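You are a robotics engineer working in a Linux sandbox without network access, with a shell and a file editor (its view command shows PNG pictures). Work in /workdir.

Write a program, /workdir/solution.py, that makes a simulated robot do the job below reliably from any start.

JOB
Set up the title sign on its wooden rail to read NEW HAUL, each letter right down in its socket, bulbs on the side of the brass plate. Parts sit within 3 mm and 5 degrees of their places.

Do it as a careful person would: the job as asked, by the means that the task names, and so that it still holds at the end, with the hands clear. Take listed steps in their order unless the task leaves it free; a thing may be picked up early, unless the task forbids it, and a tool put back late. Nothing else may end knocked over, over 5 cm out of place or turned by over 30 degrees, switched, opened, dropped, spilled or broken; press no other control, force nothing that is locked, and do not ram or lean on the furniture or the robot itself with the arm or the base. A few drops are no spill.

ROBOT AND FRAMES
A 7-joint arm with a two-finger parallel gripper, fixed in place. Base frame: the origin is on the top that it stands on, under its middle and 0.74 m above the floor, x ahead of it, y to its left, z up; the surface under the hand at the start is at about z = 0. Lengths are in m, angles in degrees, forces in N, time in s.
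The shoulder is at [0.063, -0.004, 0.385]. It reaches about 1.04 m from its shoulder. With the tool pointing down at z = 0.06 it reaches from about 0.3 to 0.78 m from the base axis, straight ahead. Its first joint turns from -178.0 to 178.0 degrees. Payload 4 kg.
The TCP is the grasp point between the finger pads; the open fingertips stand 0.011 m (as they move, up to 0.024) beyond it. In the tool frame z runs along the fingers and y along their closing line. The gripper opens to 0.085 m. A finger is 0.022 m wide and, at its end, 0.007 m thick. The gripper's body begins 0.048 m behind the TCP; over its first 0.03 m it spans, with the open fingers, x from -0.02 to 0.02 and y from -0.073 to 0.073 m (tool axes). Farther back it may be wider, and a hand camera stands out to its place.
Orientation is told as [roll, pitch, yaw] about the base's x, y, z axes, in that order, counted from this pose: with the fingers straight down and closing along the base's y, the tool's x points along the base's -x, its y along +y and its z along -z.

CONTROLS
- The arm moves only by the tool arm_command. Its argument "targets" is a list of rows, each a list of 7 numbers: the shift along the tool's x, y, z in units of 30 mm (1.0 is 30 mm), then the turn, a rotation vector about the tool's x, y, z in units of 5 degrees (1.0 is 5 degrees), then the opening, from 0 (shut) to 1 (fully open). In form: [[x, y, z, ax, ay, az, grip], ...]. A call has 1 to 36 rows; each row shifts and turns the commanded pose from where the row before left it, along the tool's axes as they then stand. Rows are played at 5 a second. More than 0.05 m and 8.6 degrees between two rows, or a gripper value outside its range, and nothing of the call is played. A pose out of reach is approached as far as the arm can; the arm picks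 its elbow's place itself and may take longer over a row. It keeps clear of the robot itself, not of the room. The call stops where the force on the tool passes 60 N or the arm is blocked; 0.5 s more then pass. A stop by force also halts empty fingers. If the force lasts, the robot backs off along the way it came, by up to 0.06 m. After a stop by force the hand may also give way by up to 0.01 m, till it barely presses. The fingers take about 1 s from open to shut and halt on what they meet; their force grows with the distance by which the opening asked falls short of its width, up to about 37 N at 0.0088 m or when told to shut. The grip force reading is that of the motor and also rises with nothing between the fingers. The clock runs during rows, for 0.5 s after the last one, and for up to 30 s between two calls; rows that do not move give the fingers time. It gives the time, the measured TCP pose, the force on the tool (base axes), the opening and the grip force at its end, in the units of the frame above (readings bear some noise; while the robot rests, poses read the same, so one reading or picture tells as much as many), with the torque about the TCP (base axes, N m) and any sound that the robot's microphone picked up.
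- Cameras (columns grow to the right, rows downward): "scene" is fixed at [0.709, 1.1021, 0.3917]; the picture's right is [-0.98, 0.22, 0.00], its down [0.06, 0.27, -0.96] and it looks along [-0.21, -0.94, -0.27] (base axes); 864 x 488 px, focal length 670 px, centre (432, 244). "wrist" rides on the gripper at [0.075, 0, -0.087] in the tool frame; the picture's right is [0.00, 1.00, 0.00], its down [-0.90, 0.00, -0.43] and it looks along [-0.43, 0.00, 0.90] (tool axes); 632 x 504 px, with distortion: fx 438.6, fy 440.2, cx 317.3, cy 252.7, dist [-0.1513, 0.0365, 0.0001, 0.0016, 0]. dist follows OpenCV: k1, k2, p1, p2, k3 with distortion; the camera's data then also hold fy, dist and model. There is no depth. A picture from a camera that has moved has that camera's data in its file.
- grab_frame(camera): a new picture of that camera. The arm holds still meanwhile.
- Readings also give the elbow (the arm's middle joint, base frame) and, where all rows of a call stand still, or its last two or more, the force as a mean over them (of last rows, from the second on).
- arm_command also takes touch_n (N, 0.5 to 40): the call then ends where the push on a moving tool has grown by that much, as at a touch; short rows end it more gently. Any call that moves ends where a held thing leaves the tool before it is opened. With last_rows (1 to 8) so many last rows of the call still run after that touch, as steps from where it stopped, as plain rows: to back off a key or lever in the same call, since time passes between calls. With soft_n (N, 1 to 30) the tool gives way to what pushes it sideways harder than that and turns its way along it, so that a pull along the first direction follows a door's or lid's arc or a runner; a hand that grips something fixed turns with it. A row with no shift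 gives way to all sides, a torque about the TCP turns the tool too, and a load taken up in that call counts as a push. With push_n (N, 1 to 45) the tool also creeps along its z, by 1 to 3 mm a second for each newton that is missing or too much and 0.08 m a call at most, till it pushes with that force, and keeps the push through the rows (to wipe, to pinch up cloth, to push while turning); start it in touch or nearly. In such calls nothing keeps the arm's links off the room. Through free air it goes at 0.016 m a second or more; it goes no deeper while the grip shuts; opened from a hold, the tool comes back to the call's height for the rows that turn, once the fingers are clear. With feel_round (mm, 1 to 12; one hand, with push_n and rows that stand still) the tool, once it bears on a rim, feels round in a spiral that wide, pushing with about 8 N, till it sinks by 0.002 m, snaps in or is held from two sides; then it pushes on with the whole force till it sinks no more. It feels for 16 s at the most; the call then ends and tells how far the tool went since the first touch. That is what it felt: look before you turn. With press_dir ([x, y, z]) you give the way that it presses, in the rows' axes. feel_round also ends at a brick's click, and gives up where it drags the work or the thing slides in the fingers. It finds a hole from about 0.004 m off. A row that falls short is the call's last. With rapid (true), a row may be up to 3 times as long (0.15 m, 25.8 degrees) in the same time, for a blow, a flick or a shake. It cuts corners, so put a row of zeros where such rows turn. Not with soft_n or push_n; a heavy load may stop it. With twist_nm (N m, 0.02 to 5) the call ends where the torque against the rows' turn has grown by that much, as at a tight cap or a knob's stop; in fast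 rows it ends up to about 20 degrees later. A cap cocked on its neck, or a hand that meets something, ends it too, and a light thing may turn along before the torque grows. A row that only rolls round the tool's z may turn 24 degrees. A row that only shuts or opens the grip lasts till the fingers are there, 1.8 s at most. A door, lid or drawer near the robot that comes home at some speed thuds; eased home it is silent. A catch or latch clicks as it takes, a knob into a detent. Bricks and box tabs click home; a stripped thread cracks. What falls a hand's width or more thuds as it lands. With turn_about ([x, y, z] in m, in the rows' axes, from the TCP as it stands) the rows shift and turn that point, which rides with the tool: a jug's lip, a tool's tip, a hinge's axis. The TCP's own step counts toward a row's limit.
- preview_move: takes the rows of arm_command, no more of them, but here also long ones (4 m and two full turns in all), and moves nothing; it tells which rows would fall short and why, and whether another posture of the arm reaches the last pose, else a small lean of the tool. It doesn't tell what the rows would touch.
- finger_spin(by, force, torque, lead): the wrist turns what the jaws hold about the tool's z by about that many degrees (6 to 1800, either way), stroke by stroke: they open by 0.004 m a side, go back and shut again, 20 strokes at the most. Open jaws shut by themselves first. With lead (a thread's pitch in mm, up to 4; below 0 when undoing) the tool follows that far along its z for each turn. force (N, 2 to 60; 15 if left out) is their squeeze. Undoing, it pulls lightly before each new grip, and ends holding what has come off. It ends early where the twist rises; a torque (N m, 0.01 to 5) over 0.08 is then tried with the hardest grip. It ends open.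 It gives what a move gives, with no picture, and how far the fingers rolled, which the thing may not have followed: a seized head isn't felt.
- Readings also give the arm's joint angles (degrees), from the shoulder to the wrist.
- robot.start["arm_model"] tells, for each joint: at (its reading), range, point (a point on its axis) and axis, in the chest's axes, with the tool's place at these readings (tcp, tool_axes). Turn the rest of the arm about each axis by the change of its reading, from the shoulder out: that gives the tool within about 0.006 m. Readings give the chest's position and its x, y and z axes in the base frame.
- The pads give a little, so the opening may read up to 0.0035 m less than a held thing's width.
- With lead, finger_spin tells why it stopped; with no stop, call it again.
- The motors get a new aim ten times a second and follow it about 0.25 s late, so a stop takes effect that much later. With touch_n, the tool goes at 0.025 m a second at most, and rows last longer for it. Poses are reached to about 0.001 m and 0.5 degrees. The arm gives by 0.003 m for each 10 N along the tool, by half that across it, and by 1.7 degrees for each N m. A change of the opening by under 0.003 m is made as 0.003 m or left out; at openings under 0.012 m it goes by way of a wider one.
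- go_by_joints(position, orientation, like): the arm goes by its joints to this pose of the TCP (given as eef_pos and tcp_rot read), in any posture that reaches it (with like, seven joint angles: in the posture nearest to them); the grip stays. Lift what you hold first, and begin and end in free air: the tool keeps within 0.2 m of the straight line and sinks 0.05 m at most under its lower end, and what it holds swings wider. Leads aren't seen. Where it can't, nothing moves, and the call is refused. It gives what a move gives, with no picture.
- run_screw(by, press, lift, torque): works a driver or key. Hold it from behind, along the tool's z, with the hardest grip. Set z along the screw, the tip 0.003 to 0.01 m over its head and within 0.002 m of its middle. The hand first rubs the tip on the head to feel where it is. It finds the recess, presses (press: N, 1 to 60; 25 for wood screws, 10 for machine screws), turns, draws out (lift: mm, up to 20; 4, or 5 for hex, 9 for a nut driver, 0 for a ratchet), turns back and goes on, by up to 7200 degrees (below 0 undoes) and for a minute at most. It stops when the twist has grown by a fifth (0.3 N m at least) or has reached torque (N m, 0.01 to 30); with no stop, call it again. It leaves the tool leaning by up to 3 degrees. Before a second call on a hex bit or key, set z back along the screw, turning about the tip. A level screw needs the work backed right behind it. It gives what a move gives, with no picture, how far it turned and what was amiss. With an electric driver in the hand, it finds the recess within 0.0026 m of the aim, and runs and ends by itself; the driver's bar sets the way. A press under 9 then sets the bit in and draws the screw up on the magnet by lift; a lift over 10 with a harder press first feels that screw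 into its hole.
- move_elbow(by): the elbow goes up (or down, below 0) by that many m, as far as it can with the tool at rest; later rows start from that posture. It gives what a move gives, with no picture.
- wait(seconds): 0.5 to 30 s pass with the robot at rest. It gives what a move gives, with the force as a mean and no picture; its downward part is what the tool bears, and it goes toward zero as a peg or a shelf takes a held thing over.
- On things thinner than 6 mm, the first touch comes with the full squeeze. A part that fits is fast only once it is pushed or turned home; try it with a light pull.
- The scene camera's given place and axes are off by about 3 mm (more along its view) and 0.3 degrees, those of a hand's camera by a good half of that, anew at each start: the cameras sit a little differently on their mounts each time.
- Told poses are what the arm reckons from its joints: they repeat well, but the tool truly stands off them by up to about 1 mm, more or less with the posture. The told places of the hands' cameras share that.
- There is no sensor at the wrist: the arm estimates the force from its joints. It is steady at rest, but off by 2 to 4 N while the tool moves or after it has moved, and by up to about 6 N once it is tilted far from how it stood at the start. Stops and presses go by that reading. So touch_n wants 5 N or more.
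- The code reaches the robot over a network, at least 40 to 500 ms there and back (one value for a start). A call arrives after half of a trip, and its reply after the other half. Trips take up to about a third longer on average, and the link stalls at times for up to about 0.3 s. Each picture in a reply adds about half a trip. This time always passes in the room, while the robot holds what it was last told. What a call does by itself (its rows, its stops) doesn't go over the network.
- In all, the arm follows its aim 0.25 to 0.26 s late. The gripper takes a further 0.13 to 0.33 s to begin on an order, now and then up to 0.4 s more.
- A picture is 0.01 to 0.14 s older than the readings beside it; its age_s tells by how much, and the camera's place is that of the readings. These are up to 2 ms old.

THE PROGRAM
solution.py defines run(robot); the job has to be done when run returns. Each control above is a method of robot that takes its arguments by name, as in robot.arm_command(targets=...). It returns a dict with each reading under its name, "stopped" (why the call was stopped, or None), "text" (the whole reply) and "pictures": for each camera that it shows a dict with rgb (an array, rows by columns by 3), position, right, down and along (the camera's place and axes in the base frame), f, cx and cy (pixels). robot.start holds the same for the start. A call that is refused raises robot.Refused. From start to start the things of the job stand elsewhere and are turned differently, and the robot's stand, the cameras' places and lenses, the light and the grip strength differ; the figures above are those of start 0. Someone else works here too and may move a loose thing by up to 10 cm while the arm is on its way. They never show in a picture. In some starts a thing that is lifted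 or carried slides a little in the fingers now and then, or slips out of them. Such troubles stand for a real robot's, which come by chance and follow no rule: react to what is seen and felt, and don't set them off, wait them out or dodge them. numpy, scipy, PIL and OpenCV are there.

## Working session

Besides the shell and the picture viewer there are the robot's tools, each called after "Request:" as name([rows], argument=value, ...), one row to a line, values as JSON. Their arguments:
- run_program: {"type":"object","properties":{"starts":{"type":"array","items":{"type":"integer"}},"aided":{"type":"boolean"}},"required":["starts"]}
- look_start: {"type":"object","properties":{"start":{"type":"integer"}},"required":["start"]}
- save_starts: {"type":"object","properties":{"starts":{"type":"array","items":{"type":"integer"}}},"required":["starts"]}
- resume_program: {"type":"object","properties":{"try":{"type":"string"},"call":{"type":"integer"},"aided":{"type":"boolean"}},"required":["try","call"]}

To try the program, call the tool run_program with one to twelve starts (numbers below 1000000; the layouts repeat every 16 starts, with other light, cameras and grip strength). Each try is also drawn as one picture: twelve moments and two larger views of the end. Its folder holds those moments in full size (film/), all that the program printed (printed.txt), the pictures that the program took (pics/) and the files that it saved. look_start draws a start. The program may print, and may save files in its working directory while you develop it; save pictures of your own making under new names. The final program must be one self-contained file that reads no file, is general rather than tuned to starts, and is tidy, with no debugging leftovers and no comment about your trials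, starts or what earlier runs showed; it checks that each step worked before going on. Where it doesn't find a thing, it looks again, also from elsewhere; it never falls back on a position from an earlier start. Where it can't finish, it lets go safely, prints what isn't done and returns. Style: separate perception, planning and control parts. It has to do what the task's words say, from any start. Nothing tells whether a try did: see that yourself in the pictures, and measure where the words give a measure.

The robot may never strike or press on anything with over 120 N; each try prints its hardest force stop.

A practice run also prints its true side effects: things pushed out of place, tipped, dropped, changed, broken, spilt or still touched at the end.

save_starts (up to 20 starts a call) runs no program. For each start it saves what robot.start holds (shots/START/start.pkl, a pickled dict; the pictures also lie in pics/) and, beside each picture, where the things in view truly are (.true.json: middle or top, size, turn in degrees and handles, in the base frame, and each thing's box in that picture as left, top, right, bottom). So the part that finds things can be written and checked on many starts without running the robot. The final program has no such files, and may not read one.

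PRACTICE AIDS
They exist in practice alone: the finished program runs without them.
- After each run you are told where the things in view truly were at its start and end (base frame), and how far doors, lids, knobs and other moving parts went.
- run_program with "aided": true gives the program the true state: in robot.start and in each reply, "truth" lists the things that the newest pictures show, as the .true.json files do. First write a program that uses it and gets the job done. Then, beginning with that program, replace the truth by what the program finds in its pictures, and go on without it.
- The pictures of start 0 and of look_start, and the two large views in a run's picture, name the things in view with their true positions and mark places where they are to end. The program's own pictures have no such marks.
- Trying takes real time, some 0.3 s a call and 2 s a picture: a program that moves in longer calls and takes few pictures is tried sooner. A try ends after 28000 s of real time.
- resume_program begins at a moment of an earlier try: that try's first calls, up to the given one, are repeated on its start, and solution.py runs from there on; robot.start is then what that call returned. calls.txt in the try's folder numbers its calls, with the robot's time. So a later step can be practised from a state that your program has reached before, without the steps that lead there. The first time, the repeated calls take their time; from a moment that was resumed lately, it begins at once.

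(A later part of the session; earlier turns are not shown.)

Request:
run_program(starts=[135,103,98,132,138,131,119,117,133,89,108,75], aided=false)

```text
start 135: the program ran to its end; ended at 1462 s after 597 calls; force stops 0; side effects: none; picture: runs/047_start135/film.png
truly, at the start (base frame, m): sign rail middle [0.622, 0.226, 0.015], turned -135.0 degrees; red sign letter middle [0.374, 0.215, 0.036], turned -158.0 degrees; orange sign letter middle [0.539, 0.383, 0.036], turned 15.0 degrees; yellow sign letter middle [0.729, 0.182, 0.036], turned -72.0 degrees; green sign letter middle [0.558, 0.004, 0.036], turned 145.0 degrees; teal sign letter middle [0.783, 0.248, 0.036], turned 153.0 degrees; blue sign letter middle [0.588, 0.456, 0.036], turned -132.0 degrees; purple sign letter middle [0.47, 0.331, 0.036], turned 123.0 degrees; shock mount middle [0.382, 0.071, 0.022], turned -135.0 degrees; pink sign letter middle [0.484, 0.23, 0.036], turned -120.0 degrees; microphone body middle [0.414, -0.053, 0.046], turned -135.0 degrees; microphone stem middle [0.301, 0.032, 0.023], turned -135.0 degrees; microphone capsule middle [0.23, -0.011, 0.009], turned -135.0 degrees; grey sign letter middle [0.658, 0.12, 0.036], turned -130.0 degrees; microphone base middle [0.292, -0.123, 0.016], turned -135.0 degrees; microphone grille middle [0.177, -0.071, 0.022], turned -135.0 degrees
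truly, at the end (base frame, m): sign rail middle [0.622, 0.226, 0.015], turned -135.0 degrees; red sign letter middle [0.747, 0.351, 0.054], turned -135.0 degrees; orange sign letter middle [0.709, 0.313, 0.054], turned -135.0 degrees; yellow sign letter middle [0.671, 0.275, 0.054], turned -135.0 degrees; green sign letter middle [0.612, 0.215, 0.054], turned -135.0 degrees; teal sign letter middle [0.573, 0.177, 0.054], turned -135.0 degrees; blue sign letter middle [0.536, 0.139, 0.054], turned -135.0 degrees; purple sign letter middle [0.497, 0.101, 0.054], turned -135.0 degrees; pink sign letter middle [0.484, 0.23, 0.036], turned -120.0 degrees; shock mount middle [0.382, 0.071, 0.022], turned -135.0 degrees; grey sign letter middle [0.658, 0.12, 0.036], turned -130.0 degrees; microphone stem middle [0.301, 0.032, 0.023], turned -135.0 degrees; microphone body middle [0.414, -0.053, 0.046], turned -135.0 degrees; sign leaflet middle [0.82, 0.038, 0.133], turned -135.0 degrees; microphone capsule middle [0.23, -0.011, 0.009], turned -135.0 degrees
U: it slipped out of the fingers
U: it slipped out of the fingers
L: it slipped out of the fingers
L: it is not where it was
L: it slipped out of the fingers
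The sign reads NEW HAUL.

start 103: the program ran to its end; ended at 623 s after 265 calls; force stops 0; side effects: none; picture: runs/047_start103/film.png
truly, at the start (base frame, m): sign rail middle [0.622, 0.226, 0.015], turned -135.0 degrees; red sign letter middle [0.374, 0.215, 0.036], turned -158.0 degrees; orange sign letter middle [0.539, 0.383, 0.036], turned 15.0 degrees; yellow sign letter middle [0.729, 0.182, 0.036], turned -72.0 degrees; green sign letter middle [0.558, 0.004, 0.036], turned 145.0 degrees; teal sign letter middle [0.783, 0.248, 0.036], turned 153.0 degrees; blue sign letter middle [0.588, 0.456, 0.036], turned -132.0 degrees; purple sign letter middle [0.47, 0.331, 0.036], turned 123.0 degrees; pink sign letter middle [0.484, 0.23, 0.036], turned -120.0 degrees; shock mount middle [0.382, 0.071, 0.022], turned -135.0 degrees; grey sign letter middle [0.658, 0.12, 0.036], turned -130.0 degrees; microphone stem middle [0.301, 0.032, 0.023], turned -135.0 degrees; microphone body middle [0.414, -0.053, 0.046], turned -135.0 degrees
truly, at the end (base frame, m): sign rail middle [0.622, 0.226, 0.015], turned -135.0 degrees; red sign letter middle [0.748, 0.351, 0.054], turned -135.0 degrees; orange sign letter middle [0.709, 0.313, 0.054], turned -135.0 degrees; yellow sign letter middle [0.671, 0.275, 0.054], turned -135.0 degrees; green sign letter middle [0.612, 0.216, 0.054], turned -135.0 degrees; teal sign letter middle [0.573, 0.177, 0.054], turned -135.0 degrees; blue sign letter middle [0.535, 0.139, 0.054], turned -134.0 degrees; purple sign letter middle [0.497, 0.101, 0.054], turned -135.0 degrees; pink sign letter middle [0.484, 0.23, 0.036], turned -120.0 degrees; shock mount middle [0.382, 0.071, 0.022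], turned -135.0 degrees; grey sign letter middle [0.658, 0.12, 0.036], turned -130.0 degrees; microphone stem middle [0.301, 0.032, 0.023], turned -135.0 degrees; microphone body middle [0.414, -0.053, 0.046], turned -135.0 degrees; sign leaflet middle [0.82, 0.038, 0.133], turned -135.0 degrees; microphone capsule middle [0.23, -0.011, 0.009], turned -135.0 degrees
The sign reads NEW HAUL.

start 98: the program ran to its end; ended at 604 s after 300 calls; force stops 0; side effects: none; picture: runs/047_start98/film.png
truly, at the start (base frame, m): sign rail middle [0.528, 0.097, 0.015], turned -136.0 degrees; red sign letter middle [0.288, 0.011, 0.036], turned 23.0 degrees; orange sign letter middle [0.442, 0.253, 0.036], turned -92.0 degrees; yellow sign letter middle [0.582, 0.004, 0.036], turned 157.0 degrees; green sign letter middle [0.445, -0.14, 0.036], turned -125.0 degrees; teal sign letter middle [0.694, 0.146, 0.036], turned -152.0 degrees; blue sign letter middle [0.519, 0.315, 0.036], turned -75.0 degrees; purple sign letter middle [0.345, 0.178, 0.036], turned -73.0 degrees; grey sign letter middle [0.516, -0.021, 0.036], turned -130.0 degrees; pink sign letter middle [0.343, 0.088, 0.036], turned -120.0 degrees; sign leaflet middle [0.678, -0.112, 0.133], turned -135.0 degrees
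truly, at the end (base frame, m): sign rail middle [0.528, 0.096, 0.015], turned -136.0 degrees; red sign letter middle [0.655, 0.22, 0.054], turned -136.0 degrees; orange sign letter middle [0.616, 0.181, 0.054], turned -136.0 degrees; yellow sign letter middle [0.577, 0.145, 0.054], turned -136.0 degrees; green sign letter middle [0.517, 0.085, 0.054], turned -135.0 degrees; teal sign letter middle [0.478, 0.048, 0.054], turned -136.0 degrees; blue sign letter middle [0.439, 0.01, 0.054], turned -136.0 degrees; purple sign letter middle [0.401, -0.027, 0.054], turned -136.0 degrees; pink sign letter middle [0.343, 0.088, 0.036], turned -120.0 degrees; grey sign letter middle [0.516, -0.021, 0.036], turned -130.0 degrees; shock mount middle [0.24, -0.071, 0.022], turned -135.0 degrees; microphone stem middle [0.159, -0.11, 0.023], turned -135.0 degrees; microphone body middle [0.272, -0.195, 0.046], turned -135.0 degrees; sign leaflet middle [0.678, -0.112, 0.133], turned -135.0 degrees
U: it slipped out of the fingers
The sign reads NEW HAUL.

start 132: the program ran to its end; ended at 753 s after 323 calls; force stops 0; side effects: none; picture: runs/047_start132/film.png
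truly, at the start (base frame, m): sign rail middle [0.516, 0.12, 0.015], turned -135.0 degrees; red sign letter middle [0.283, 0.219, 0.036], turned 70.0 degrees; orange sign letter middle [0.42, 0.248, 0.036], turned 150.0 degrees; yellow sign letter middle [0.603, 0.086, 0.036], turned 109.0 degrees; green sign letter middle [0.493, -0.035, 0.036], turned -147.0 degrees; teal sign letter middle [0.672, 0.135, 0.036], turned 168.0 degrees; blue sign letter middle [0.544, 0.275, 0.036], turned -134.0 degrees; purple sign letter middle [0.476, 0.201, 0.036], turned 143.0 degrees; pink sign letter middle [0.378, 0.124, 0.036], turned -120.0 degrees; grey sign letter middle [0.552, 0.014, 0.036], turned -130.0 degrees; sign leaflet middle [0.738, -0.049, 0.133], turned -134.0 degrees; shock mount middle [0.276, -0.035, 0.022], turned -135.0 degrees
truly, at the end (base frame, m): sign rail middle [0.516, 0.12, 0.015], turned -135.0 degrees; red sign letter middle [0.641, 0.245, 0.054], turned -135.0 degrees; orange sign letter middle [0.603, 0.207, 0.054], turned -135.0 degrees; yellow sign letter middle [0.565, 0.169, 0.054], turned -135.0 degrees; green sign letter middle [0.505, 0.109, 0.054], turned -135.0 degrees; teal sign letter middle [0.468, 0.071, 0.054], turned -135.0 degrees; blue sign letter middle [0.429, 0.033, 0.054], turned -135.0 degrees; purple sign letter middle [0.391, -0.005, 0.054], turned -135.0 degrees; pink sign letter middle [0.378, 0.124, 0.036], turned -120.0 degrees; shock mount middle [0.276, -0.035, 0.022], turned -135.0 degrees; grey sign letter middle [0.552, 0.014, 0.036], turned -130.0 degrees; microphone stem middle [0.194, -0.074, 0.023], turned -135.0 degrees; microphone body middle [0.308, -0.159, 0.046], turned -135.0 degrees;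 microphone capsule middle [0.124, -0.117, 0.009], turned -135.0 degrees
U: it slipped out of the fingers
The sign reads NEW HAUL.

start 138: the program ran to its end; ended at 555 s after 239 calls; force stops 0; side effects: none; picture: runs/047_start138/film.png
truly, at the start (base frame, m): sign rail middle [0.532, 0.151, 0.015], turned -137.0 degrees; red sign letter middle [0.344, 0.098, 0.036], turned -173.0 degrees; orange sign letter middle [0.563, 0.308, 0.036], turned 24.0 degrees; yellow sign letter middle [0.685, 0.122, 0.036], turned -1.0 degrees; green sign letter middle [0.51, -0.026, 0.036], turned -167.0 degrees; teal sign letter middle [0.739, 0.215, 0.036], turned -40.0 degrees; blue sign letter middle [0.426, 0.358, 0.036], turned 9.0 degrees; purple sign letter middle [0.437, 0.242, 0.036], turned 164.0 degrees
truly, at the end (base frame, m): sign rail middle [0.532, 0.151, 0.015], turned -137.0 degrees; red sign letter middle [0.661, 0.273, 0.054], turned -137.0 degrees; orange sign letter middle [0.621, 0.236, 0.054], turned -137.0 degrees; yellow sign letter middle [0.582, 0.199, 0.054], turned -137.0 degrees; green sign letter middle [0.521, 0.14, 0.054], turned -137.0 degrees; teal sign letter middle [0.481, 0.104, 0.054], turned -137.0 degrees; blue sign letter middle [0.442, 0.067, 0.054], turned -137.0 degrees; purple sign letter middle [0.403, 0.03, 0.054], turned -137.0 degrees; pink sign letter middle [0.414, 0.159, 0.036], turned -120.0 degrees; shock mount middle [0.311, 0.0, 0.022], turned -135.0 degrees; grey sign letter middle [0.587, 0.049, 0.036], turned -130.0 degrees; microphone stem middle [0.23, -0.039, 0.023], turned -135.0 degrees; microphone body middle [0.343, -0.124, 0.046], turned -135.0 degrees; microphone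 capsule middle [0.159, -0.081, 0.009], turned -135.0 degrees
The sign reads NEW HAUL.

start 131: the program ran to its end; ended at 1356 s after 574 calls; force stops 0; side effects: none; picture: runs/047_start131/film.png
truly, at the start (base frame, m): sign rail middle [0.493, 0.129, 0.015], turned -136.0 degrees; red sign letter middle [0.276, 0.124, 0.036], turned 24.0 degrees; orange sign letter middle [0.416, 0.256, 0.036], turned 6.0 degrees; yellow sign letter middle [0.536, 0.064, 0.036], turned -132.0 degrees; green sign letter middle [0.404, -0.109, 0.036], turned 19.0 degrees; teal sign letter middle [0.648, 0.085, 0.036], turned 12.0 degrees; blue sign letter middle [0.512, 0.358, 0.036], turned -71.0 degrees; purple sign letter middle [0.481, 0.233, 0.036], turned -161.0 degrees; light switch rocker middle [0.485, -0.485, 0.403], turned to 7.0 degrees (shut -7.0, open 7.0); sign leaflet middle [0.683, -0.088, 0.133], turned -133.0 degrees; grey sign letter middle [0.516, -0.021, 0.036], turned -130.0 degrees; microphone body middle [0.272, -0.195, 0.046], turned -135.0 degrees; microphone leaflet middle [0.338, -0.452, 0.133], turned -135.0 degrees; shock mount middle [0.24, -0.071, 0.022], turned -135.0 degrees
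truly, at the end (base frame, m): sign rail middle [0.494, 0.128, 0.015], turned -136.0 degrees; red sign letter middle [0.621, 0.251, 0.054], turned -136.0 degrees; orange sign letter middle [0.582, 0.213, 0.054], turned -136.0 degrees; yellow sign letter middle [0.543, 0.175, 0.054], turned -136.0 degrees; green sign letter middle [0.483, 0.117, 0.054], turned -136.0 degrees; teal sign letter middle [0.443, 0.08, 0.054], turned -136.0 degrees; blue sign letter middle [0.405, 0.043, 0.054], turned -136.0 degrees; purple sign letter middle [0.366, 0.005, 0.054], turned -136.0 degrees; pink sign letter middle [0.343, 0.088, 0.036], turned -120.0 degrees; grey sign letter middle [0.516, -0.021, 0.036], turned -130.0 degrees; shock mount middle [0.24, -0.071, 0.022], turned -135.0 degrees; microphone stem middle [0.159, -0.11, 0.023], turned -135.0 degrees; microphone body middle [0.272, -0.195, 0.046], turned -135.0 degrees
truly, parts that move: light switch rocker turns from -7 (shut) to 7 (open) degrees: 7 at the start, 7 to 7 on the way, 7 at the end
E: it slipped out of the fingers
E: it is not where it was
H: it caught on the socket's rim
H: it slipped out of the fingers
L: it slipped out of the fingers
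L: it slipped out of the fingers
The sign reads NEW HAUL.

start 119: the program ran to its end; ended at 585 s after 270 calls; force stops 0; side effects: none; picture: runs/047_start119/film.png
truly, at the start (base frame, m): sign rail middle [0.622, 0.226, 0.015], turned -135.0 degrees; red sign letter middle [0.374, 0.215, 0.036], turned -158.0 degrees; orange sign letter middle [0.539, 0.383, 0.036], turned 15.0 degrees; yellow sign letter middle [0.729, 0.183, 0.036], turned -72.0 degrees; green sign letter middle [0.558, 0.004, 0.036], turned 145.0 degrees; teal sign letter middle [0.783, 0.248, 0.036], turned 153.0 degrees; blue sign letter middle [0.588, 0.456, 0.036], turned -132.0 degrees; purple sign letter middle [0.47, 0.332, 0.036], turned 123.0 degrees; light switch rocker middle [0.626, -0.343, 0.403], turned to 7.0 degrees (shut -7.0, open 7.0); microphone leaflet middle [0.48, -0.31, 0.133], turned -135.0 degrees; microphone body middle [0.414, -0.053, 0.046], turned -135.0 degrees; shock mount middle [0.382, 0.071, 0.022], turned -135.0 degrees; microphone base middle [0.292, -0.123, 0.016], turned -135.0 degrees; grey sign letter middle [0.658, 0.12, 0.036], turned -130.0 degrees; sign leaflet middle [0.82, 0.038, 0.133], turned -135.0 degrees; microphone stem middle [0.301, 0.032, 0.023], turned -135.0 degrees
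truly, at the end (base frame, m): sign rail middle [0.622, 0.226, 0.015], turned -135.0 degrees; red sign letter middle [0.747, 0.352, 0.054], turned -135.0 degrees; orange sign letter middle [0.709, 0.313, 0.054], turned -135.0 degrees; yellow sign letter middle [0.67, 0.275, 0.054], turned -135.0 degrees; green sign letter middle [0.611, 0.215, 0.054], turned -135.0 degrees; teal sign letter middle [0.573, 0.177, 0.054], turned -135.0 degrees; blue sign letter middle [0.535, 0.139, 0.054], turned -135.0 degrees; purple sign letter middle [0.498, 0.1, 0.054], turned -135.0 degrees; pink sign letter middle [0.484, 0.23, 0.036], turned -120.0 degrees; shock mount middle [0.382, 0.071, 0.022], turned -135.0 degrees; grey sign letter middle [0.658, 0.12, 0.036], turned -130.0 degrees; microphone stem middle [0.301, 0.032, 0.023], turned -135.0 degrees; microphone body middle [0.414, -0.053, 0.046], turned -135.0 degrees; sign leaflet middle [0.82, 0.038, 0.133], turned -135.0 degrees; microphone capsule middle [0.23, -0.011, 0.009], turned -135.0 degrees
truly, parts that move: light switch rocker turns from -7 (shut) to 7 (open) degrees: 7 at the start, 7 to 7 on the way, 7 at the end
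L: it slipped out of the fingers
The sign reads NEW HAUL.

start 117: the program ran to its end; ended at 505 s after 236 calls; force stops 0; side effects: none; picture: runs/047_start117/film.png
truly, at the start (base frame, m): sign rail middle [0.543, 0.148, 0.015], turned -138.0 degrees; red sign letter middle [0.29, 0.202, 0.036], turned -95.0 degrees; orange sign letter middle [0.469, 0.237, 0.036], turned -20.0 degrees; yellow sign letter middle [0.683, 0.151, 0.036], turned 73.0 degrees; green sign letter middle [0.532, -0.039, 0.036], turned -130.0 degrees; teal sign letter middle [0.762, 0.231, 0.036], turned 53.0 degrees; blue sign letter middle [0.585, 0.417, 0.036], turned -75.0 degrees; purple sign letter middle [0.461, 0.348, 0.036], turned 144.0 degrees; pink sign letter middle [0.414, 0.159, 0.036], turned -120.0 degrees
truly, at the end (base frame, m): sign rail middle [0.543, 0.147, 0.015], turned -138.0 degrees; red sign letter middle [0.674, 0.267, 0.054], turned -138.0 degrees; orange sign letter middle [0.633, 0.231, 0.054], turned -138.0 degrees; yellow sign letter middle [0.593, 0.193, 0.054], turned -138.0 degrees; green sign letter middle [0.532, 0.137, 0.054], turned -138.0 degrees; teal sign letter middle [0.491, 0.101, 0.054], turned -138.0 degrees; blue sign letter middle [0.452, 0.065, 0.054], turned -138.0 degrees; purple sign letter middle [0.412, 0.028, 0.054], turned -138.0 degrees; pink sign letter middle [0.414, 0.159, 0.036], turned -120.0 degrees; shock mount middle [0.311, 0.0, 0.022], turned -135.0 degrees; grey sign letter middle [0.587, 0.049, 0.036], turned -130.0 degrees; microphone stem middle [0.23, -0.039, 0.023], turned -135.0 degrees; microphone body middle [0.343, -0.124, 0.046], turned -135.0 degrees; microphone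 capsule middle [0.159, -0.081, 0.009], turned -135.0 degrees; sign leaflet middle [0.749, -0.042, 0.133], turned -135.0 degrees
The sign reads NEW HAUL.

start 133: the program ran to its end; ended at 1687 s after 619 calls; force stops 0; side effects: none; picture: runs/047_start133/film.png
truly, at the start (base frame, m): sign rail middle [0.542, 0.148, 0.015], turned -138.0 degrees; red sign letter middle [0.29, 0.202, 0.036], turned -95.0 degrees; orange sign letter middle [0.469, 0.237, 0.036], turned -20.0 degrees; yellow sign letter middle [0.683, 0.151, 0.036], turned 73.0 degrees; green sign letter middle [0.532, -0.039, 0.036], turned -130.0 degrees; teal sign letter middle [0.762, 0.231, 0.036], turned 53.0 degrees; blue sign letter middle [0.585, 0.418, 0.036], turned -75.0 degrees; purple sign letter middle [0.46, 0.349, 0.036], turned 144.0 degrees; pink sign letter middle [0.414, 0.159, 0.036], turned -120.0 degrees; shock mount middle [0.311, 0.0, 0.022], turned -135.0 degrees; grey sign letter middle [0.587, 0.049, 0.036], turned -130.0 degrees; microphone stem middle [0.23, -0.039, 0.023], turned -135.0 degrees; microphone body middle [0.343, -0.124, 0.046], turned -135.0 degrees
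truly, at the end (base frame, m): sign rail middle [0.542, 0.147, 0.015], turned -138.0 degrees; red sign letter middle [0.673, 0.266, 0.054], turned -138.0 degrees; orange sign letter middle [0.633, 0.23, 0.054], turned -138.0 degrees; yellow sign letter middle [0.594, 0.194, 0.054], turned -138.0 degrees; green sign letter middle [0.531, 0.137, 0.054], turned -138.0 degrees; teal sign letter middle [0.491, 0.101, 0.054], turned -138.0 degrees; blue sign letter middle [0.451, 0.065, 0.054], turned -138.0 degrees; purple sign letter middle [0.411, 0.029, 0.054], turned -138.0 degrees; pink sign letter middle [0.414, 0.159, 0.036], turned -120.0 degrees; shock mount middle [0.311, 0.0, 0.022], turned -135.0 degrees; grey sign letter middle [0.587, 0.049, 0.036], turned -130.0 degrees; microphone stem middle [0.23, -0.039, 0.023], turned -135.0 degrees; microphone body middle [0.343, -0.124, 0.046], turned -135.0 degrees; microphone capsule middle [0.159, -0.081, 0.009], turned -135.0 degrees
N: it slipped out of the fingers
N: it slipped out of the fingers
N: it slipped out of the fingers
N: it slipped out of the fingers
N: it is not where it was
W: it slipped out of the fingers
A: it slipped out of the fingers
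The sign reads NEW HAUL.

start 89: the program ran to its end; ended at 949 s after 404 calls; force stops 0; side effects: none; picture: runs/047_start89/film.png
truly, at the start (base frame, m): sign rail middle [0.596, 0.182, 0.015], turned -136.0 degrees; red sign letter middle [0.359, 0.182, 0.036], turned 134.0 degrees; orange sign letter middle [0.454, 0.338, 0.036], turned 84.0 degrees; yellow sign letter middle [0.687, 0.14, 0.036], turned 114.0 degrees; green sign letter middle [0.441, -0.059, 0.036], turned 2.0 degrees; teal sign letter middle [0.803, 0.229, 0.036], turned 66.0 degrees; blue sign letter middle [0.618, 0.354, 0.036], turned 171.0 degrees; purple sign letter middle [0.561, 0.334, 0.036], turned -49.0 degrees; light switch rocker middle [0.591, -0.379, 0.403], turned to 7.0 degrees (shut -7.0, open 7.0); microphone body middle [0.378, -0.088, 0.046], turned -135.0 degrees; microphone leaflet middle [0.444, -0.346, 0.133], turned -135.0 degrees; shock mount middle [0.346, 0.035, 0.022], turned -135.0 degrees; grey sign letter middle [0.622, 0.085, 0.036], turned -130.0 degrees; microphone base middle [0.257, -0.158, 0.016], turned -135.0 degrees; microphone stem middle [0.265, -0.004, 0.023], turned -135.0 degrees; pop filter post middle [0.184, -0.269, 0.071], turned -135.0 degrees
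truly, at the end (base frame, m): sign rail middle [0.595, 0.182, 0.015], turned -136.0 degrees; red sign letter middle [0.723, 0.304, 0.054], turned -137.0 degrees; orange sign letter middle [0.684, 0.267, 0.054], turned -136.0 degrees; yellow sign letter middle [0.646, 0.23, 0.054], turned -136.0 degrees; green sign letter middle [0.585, 0.172, 0.054], turned -136.0 degrees; teal sign letter middle [0.545, 0.134, 0.054], turned -136.0 degrees; blue sign letter middle [0.506, 0.097, 0.054], turned -136.0 degrees; purple sign letter middle [0.467, 0.061, 0.054], turned -137.0 degrees; pink sign letter middle [0.449, 0.194, 0.036], turned -120.0 degrees; grey sign letter middle [0.622, 0.085, 0.036], turned -130.0 degrees; shock mount middle [0.346, 0.035, 0.022], turned -135.0 degrees; microphone stem middle [0.265, -0.004, 0.023], turned -135.0 degrees; microphone body middle [0.378, -0.088, 0.046], turned -135.0 degrees; microphone capsule middle [0.194, -0.046, 0.009], turned -135.0 degrees; sign leaflet middle [0.829, 0.038, 0.133], turned -133.0 degrees
truly, parts that move: light switch rocker turns from -7 (shut) to 7 (open) degrees: 7 at the start, 7 to 7 on the way, 7 at the end
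H: it slipped out of the fingers
H: it is not where it was
H: it slipped out of the fingers
The sign reads NEW HAUL.

start 108: the program ran to its end; ended at 562 s after 263 calls; force stops 0; side effects: none; picture: runs/047_start108/film.png
truly, at the start (base frame, m): sign rail middle [0.551, 0.16, 0.015], turned -134.0 degrees; red sign letter middle [0.292, 0.099, 0.036], turned 16.0 degrees; orange sign letter middle [0.41, 0.316, 0.036], turned -90.0 degrees; yellow sign letter middle [0.678, 0.147, 0.036], turned -173.0 degrees; green sign letter middle [0.508, -0.013, 0.036], turned 16.0 degrees; teal sign letter middle [0.771, 0.256, 0.036], turned 100.0 degrees; blue sign letter middle [0.629, 0.47, 0.036], turned 11.0 degrees; purple sign letter middle [0.469, 0.25, 0.036], turned -13.0 degrees; sign leaflet middle [0.712, -0.038, 0.133], turned -137.0 degrees; grey sign letter middle [0.587, 0.049, 0.036], turned -130.0 degrees; microphone body middle [0.343, -0.124, 0.046], turned -135.0 degrees; shock mount middle [0.311, 0.0, 0.022], turned -135.0 degrees; pink sign letter middle [0.414, 0.159, 0.036], turned -120.0 degrees; microphone leaflet middle [0.409, -0.381, 0.133], turned -135.0 degrees; microphone stem middle [0.23, -0.039, 0.023], turned -135.0 degrees
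truly, at the end (base frame, m): sign rail middle [0.551, 0.159, 0.015], turned -134.0 degrees; red sign letter middle [0.674, 0.287, 0.054], turned -134.0 degrees; orange sign letter middle [0.637, 0.248, 0.054], turned -134.0 degrees; yellow sign letter middle [0.599, 0.209, 0.054], turned -134.0 degrees; green sign letter middle [0.541, 0.148, 0.054], turned -134.0 degrees; teal sign letter middle [0.503, 0.11, 0.054], turned -134.0 degrees; blue sign letter middle [0.465, 0.071, 0.054], turned -134.0 degrees; purple sign letter middle [0.428, 0.033, 0.054], turned -134.0 degrees; pink sign letter middle [0.414, 0.159, 0.036], turned -120.0 degrees; shock mount middle [0.311, 0.0, 0.022], turned -135.0 degrees; grey sign letter middle [0.587, 0.049, 0.036], turned -130.0 degrees; microphone stem middle [0.23, -0.039, 0.023], turned -135.0 degrees; microphone body middle [0.343, -0.124, 0.046], turned -135.0 degrees; sign leaflet middle [0.712, -0.038, 0.133], turned -137.0 degrees; microphone capsule middle [0.159, -0.081, 0.009], turned -135.0 degrees
The sign reads NEW HAUL.

start 75: the program ran to its end; ended at 577 s after 257 calls; force stops 0; side effects: none; picture: runs/047_start75/film.png
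truly, at the start (base frame, m): sign rail middle [0.587, 0.191, 0.015], turned -135.0 degrees; red sign letter middle [0.348, 0.243, 0.036], turned 1.0 degrees; orange sign letter middle [0.532, 0.321, 0.036], turned -147.0 degrees; yellow sign letter middle [0.706, 0.142, 0.036], turned -31.0 degrees; green sign letter middle [0.493, -0.052, 0.036], turned 78.0 degrees; teal sign letter middle [0.761, 0.207, 0.036], turned -89.0 degrees; blue sign letter middle [0.542, 0.458, 0.036], turned -82.0 degrees; purple sign letter middle [0.483, 0.273, 0.036], turned -26.0 degrees; sign leaflet middle [0.777, -0.015, 0.133], turned -135.0 degrees; grey sign letter middle [0.622, 0.085, 0.036], turned -130.0 degrees; microphone body middle [0.378, -0.088, 0.046], turned -135.0 degrees; shock mount middle [0.346, 0.035, 0.022], turned -135.0 degrees; pink sign letter middle [0.449, 0.194, 0.036], turned -120.0 degrees; microphone leaflet middle [0.444, -0.346, 0.133], turned -135.0 degrees; microphone stem middle [0.265, -0.004, 0.023], turned -135.0 degrees
truly, at the end (base frame, m): sign rail middle [0.586, 0.191, 0.015], turned -135.0 degrees; red sign letter middle [0.712, 0.316, 0.054], turned -135.0 degrees; orange sign letter middle [0.674, 0.278, 0.054], turned -135.0 degrees; yellow sign letter middle [0.635, 0.24, 0.054], turned -135.0 degrees; green sign letter middle [0.576, 0.18, 0.054], turned -135.0 degrees; teal sign letter middle [0.537, 0.142, 0.054], turned -135.0 degrees; blue sign letter middle [0.5, 0.103, 0.054], turned -135.0 degrees; purple sign letter middle [0.462, 0.066, 0.054], turned -135.0 degrees; pink sign letter middle [0.449, 0.194, 0.036], turned -120.0 degrees; shock mount middle [0.346, 0.035, 0.022], turned -135.0 degrees; grey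 sign letter middle [0.622, 0.085, 0.036], turned -130.0 degrees; microphone stem middle [0.265, -0.004, 0.023], turned -135.0 degrees; microphone body middle [0.378, -0.088, 0.046], turned -135.0 degrees; microphone capsule middle [0.194, -0.046, 0.009], turned -135.0 degrees; sign leaflet middle [0.777, -0.015, 0.133], turned -135.0 degrees
W: it slipped out of the fingers
The sign reads NEW HAUL.
```

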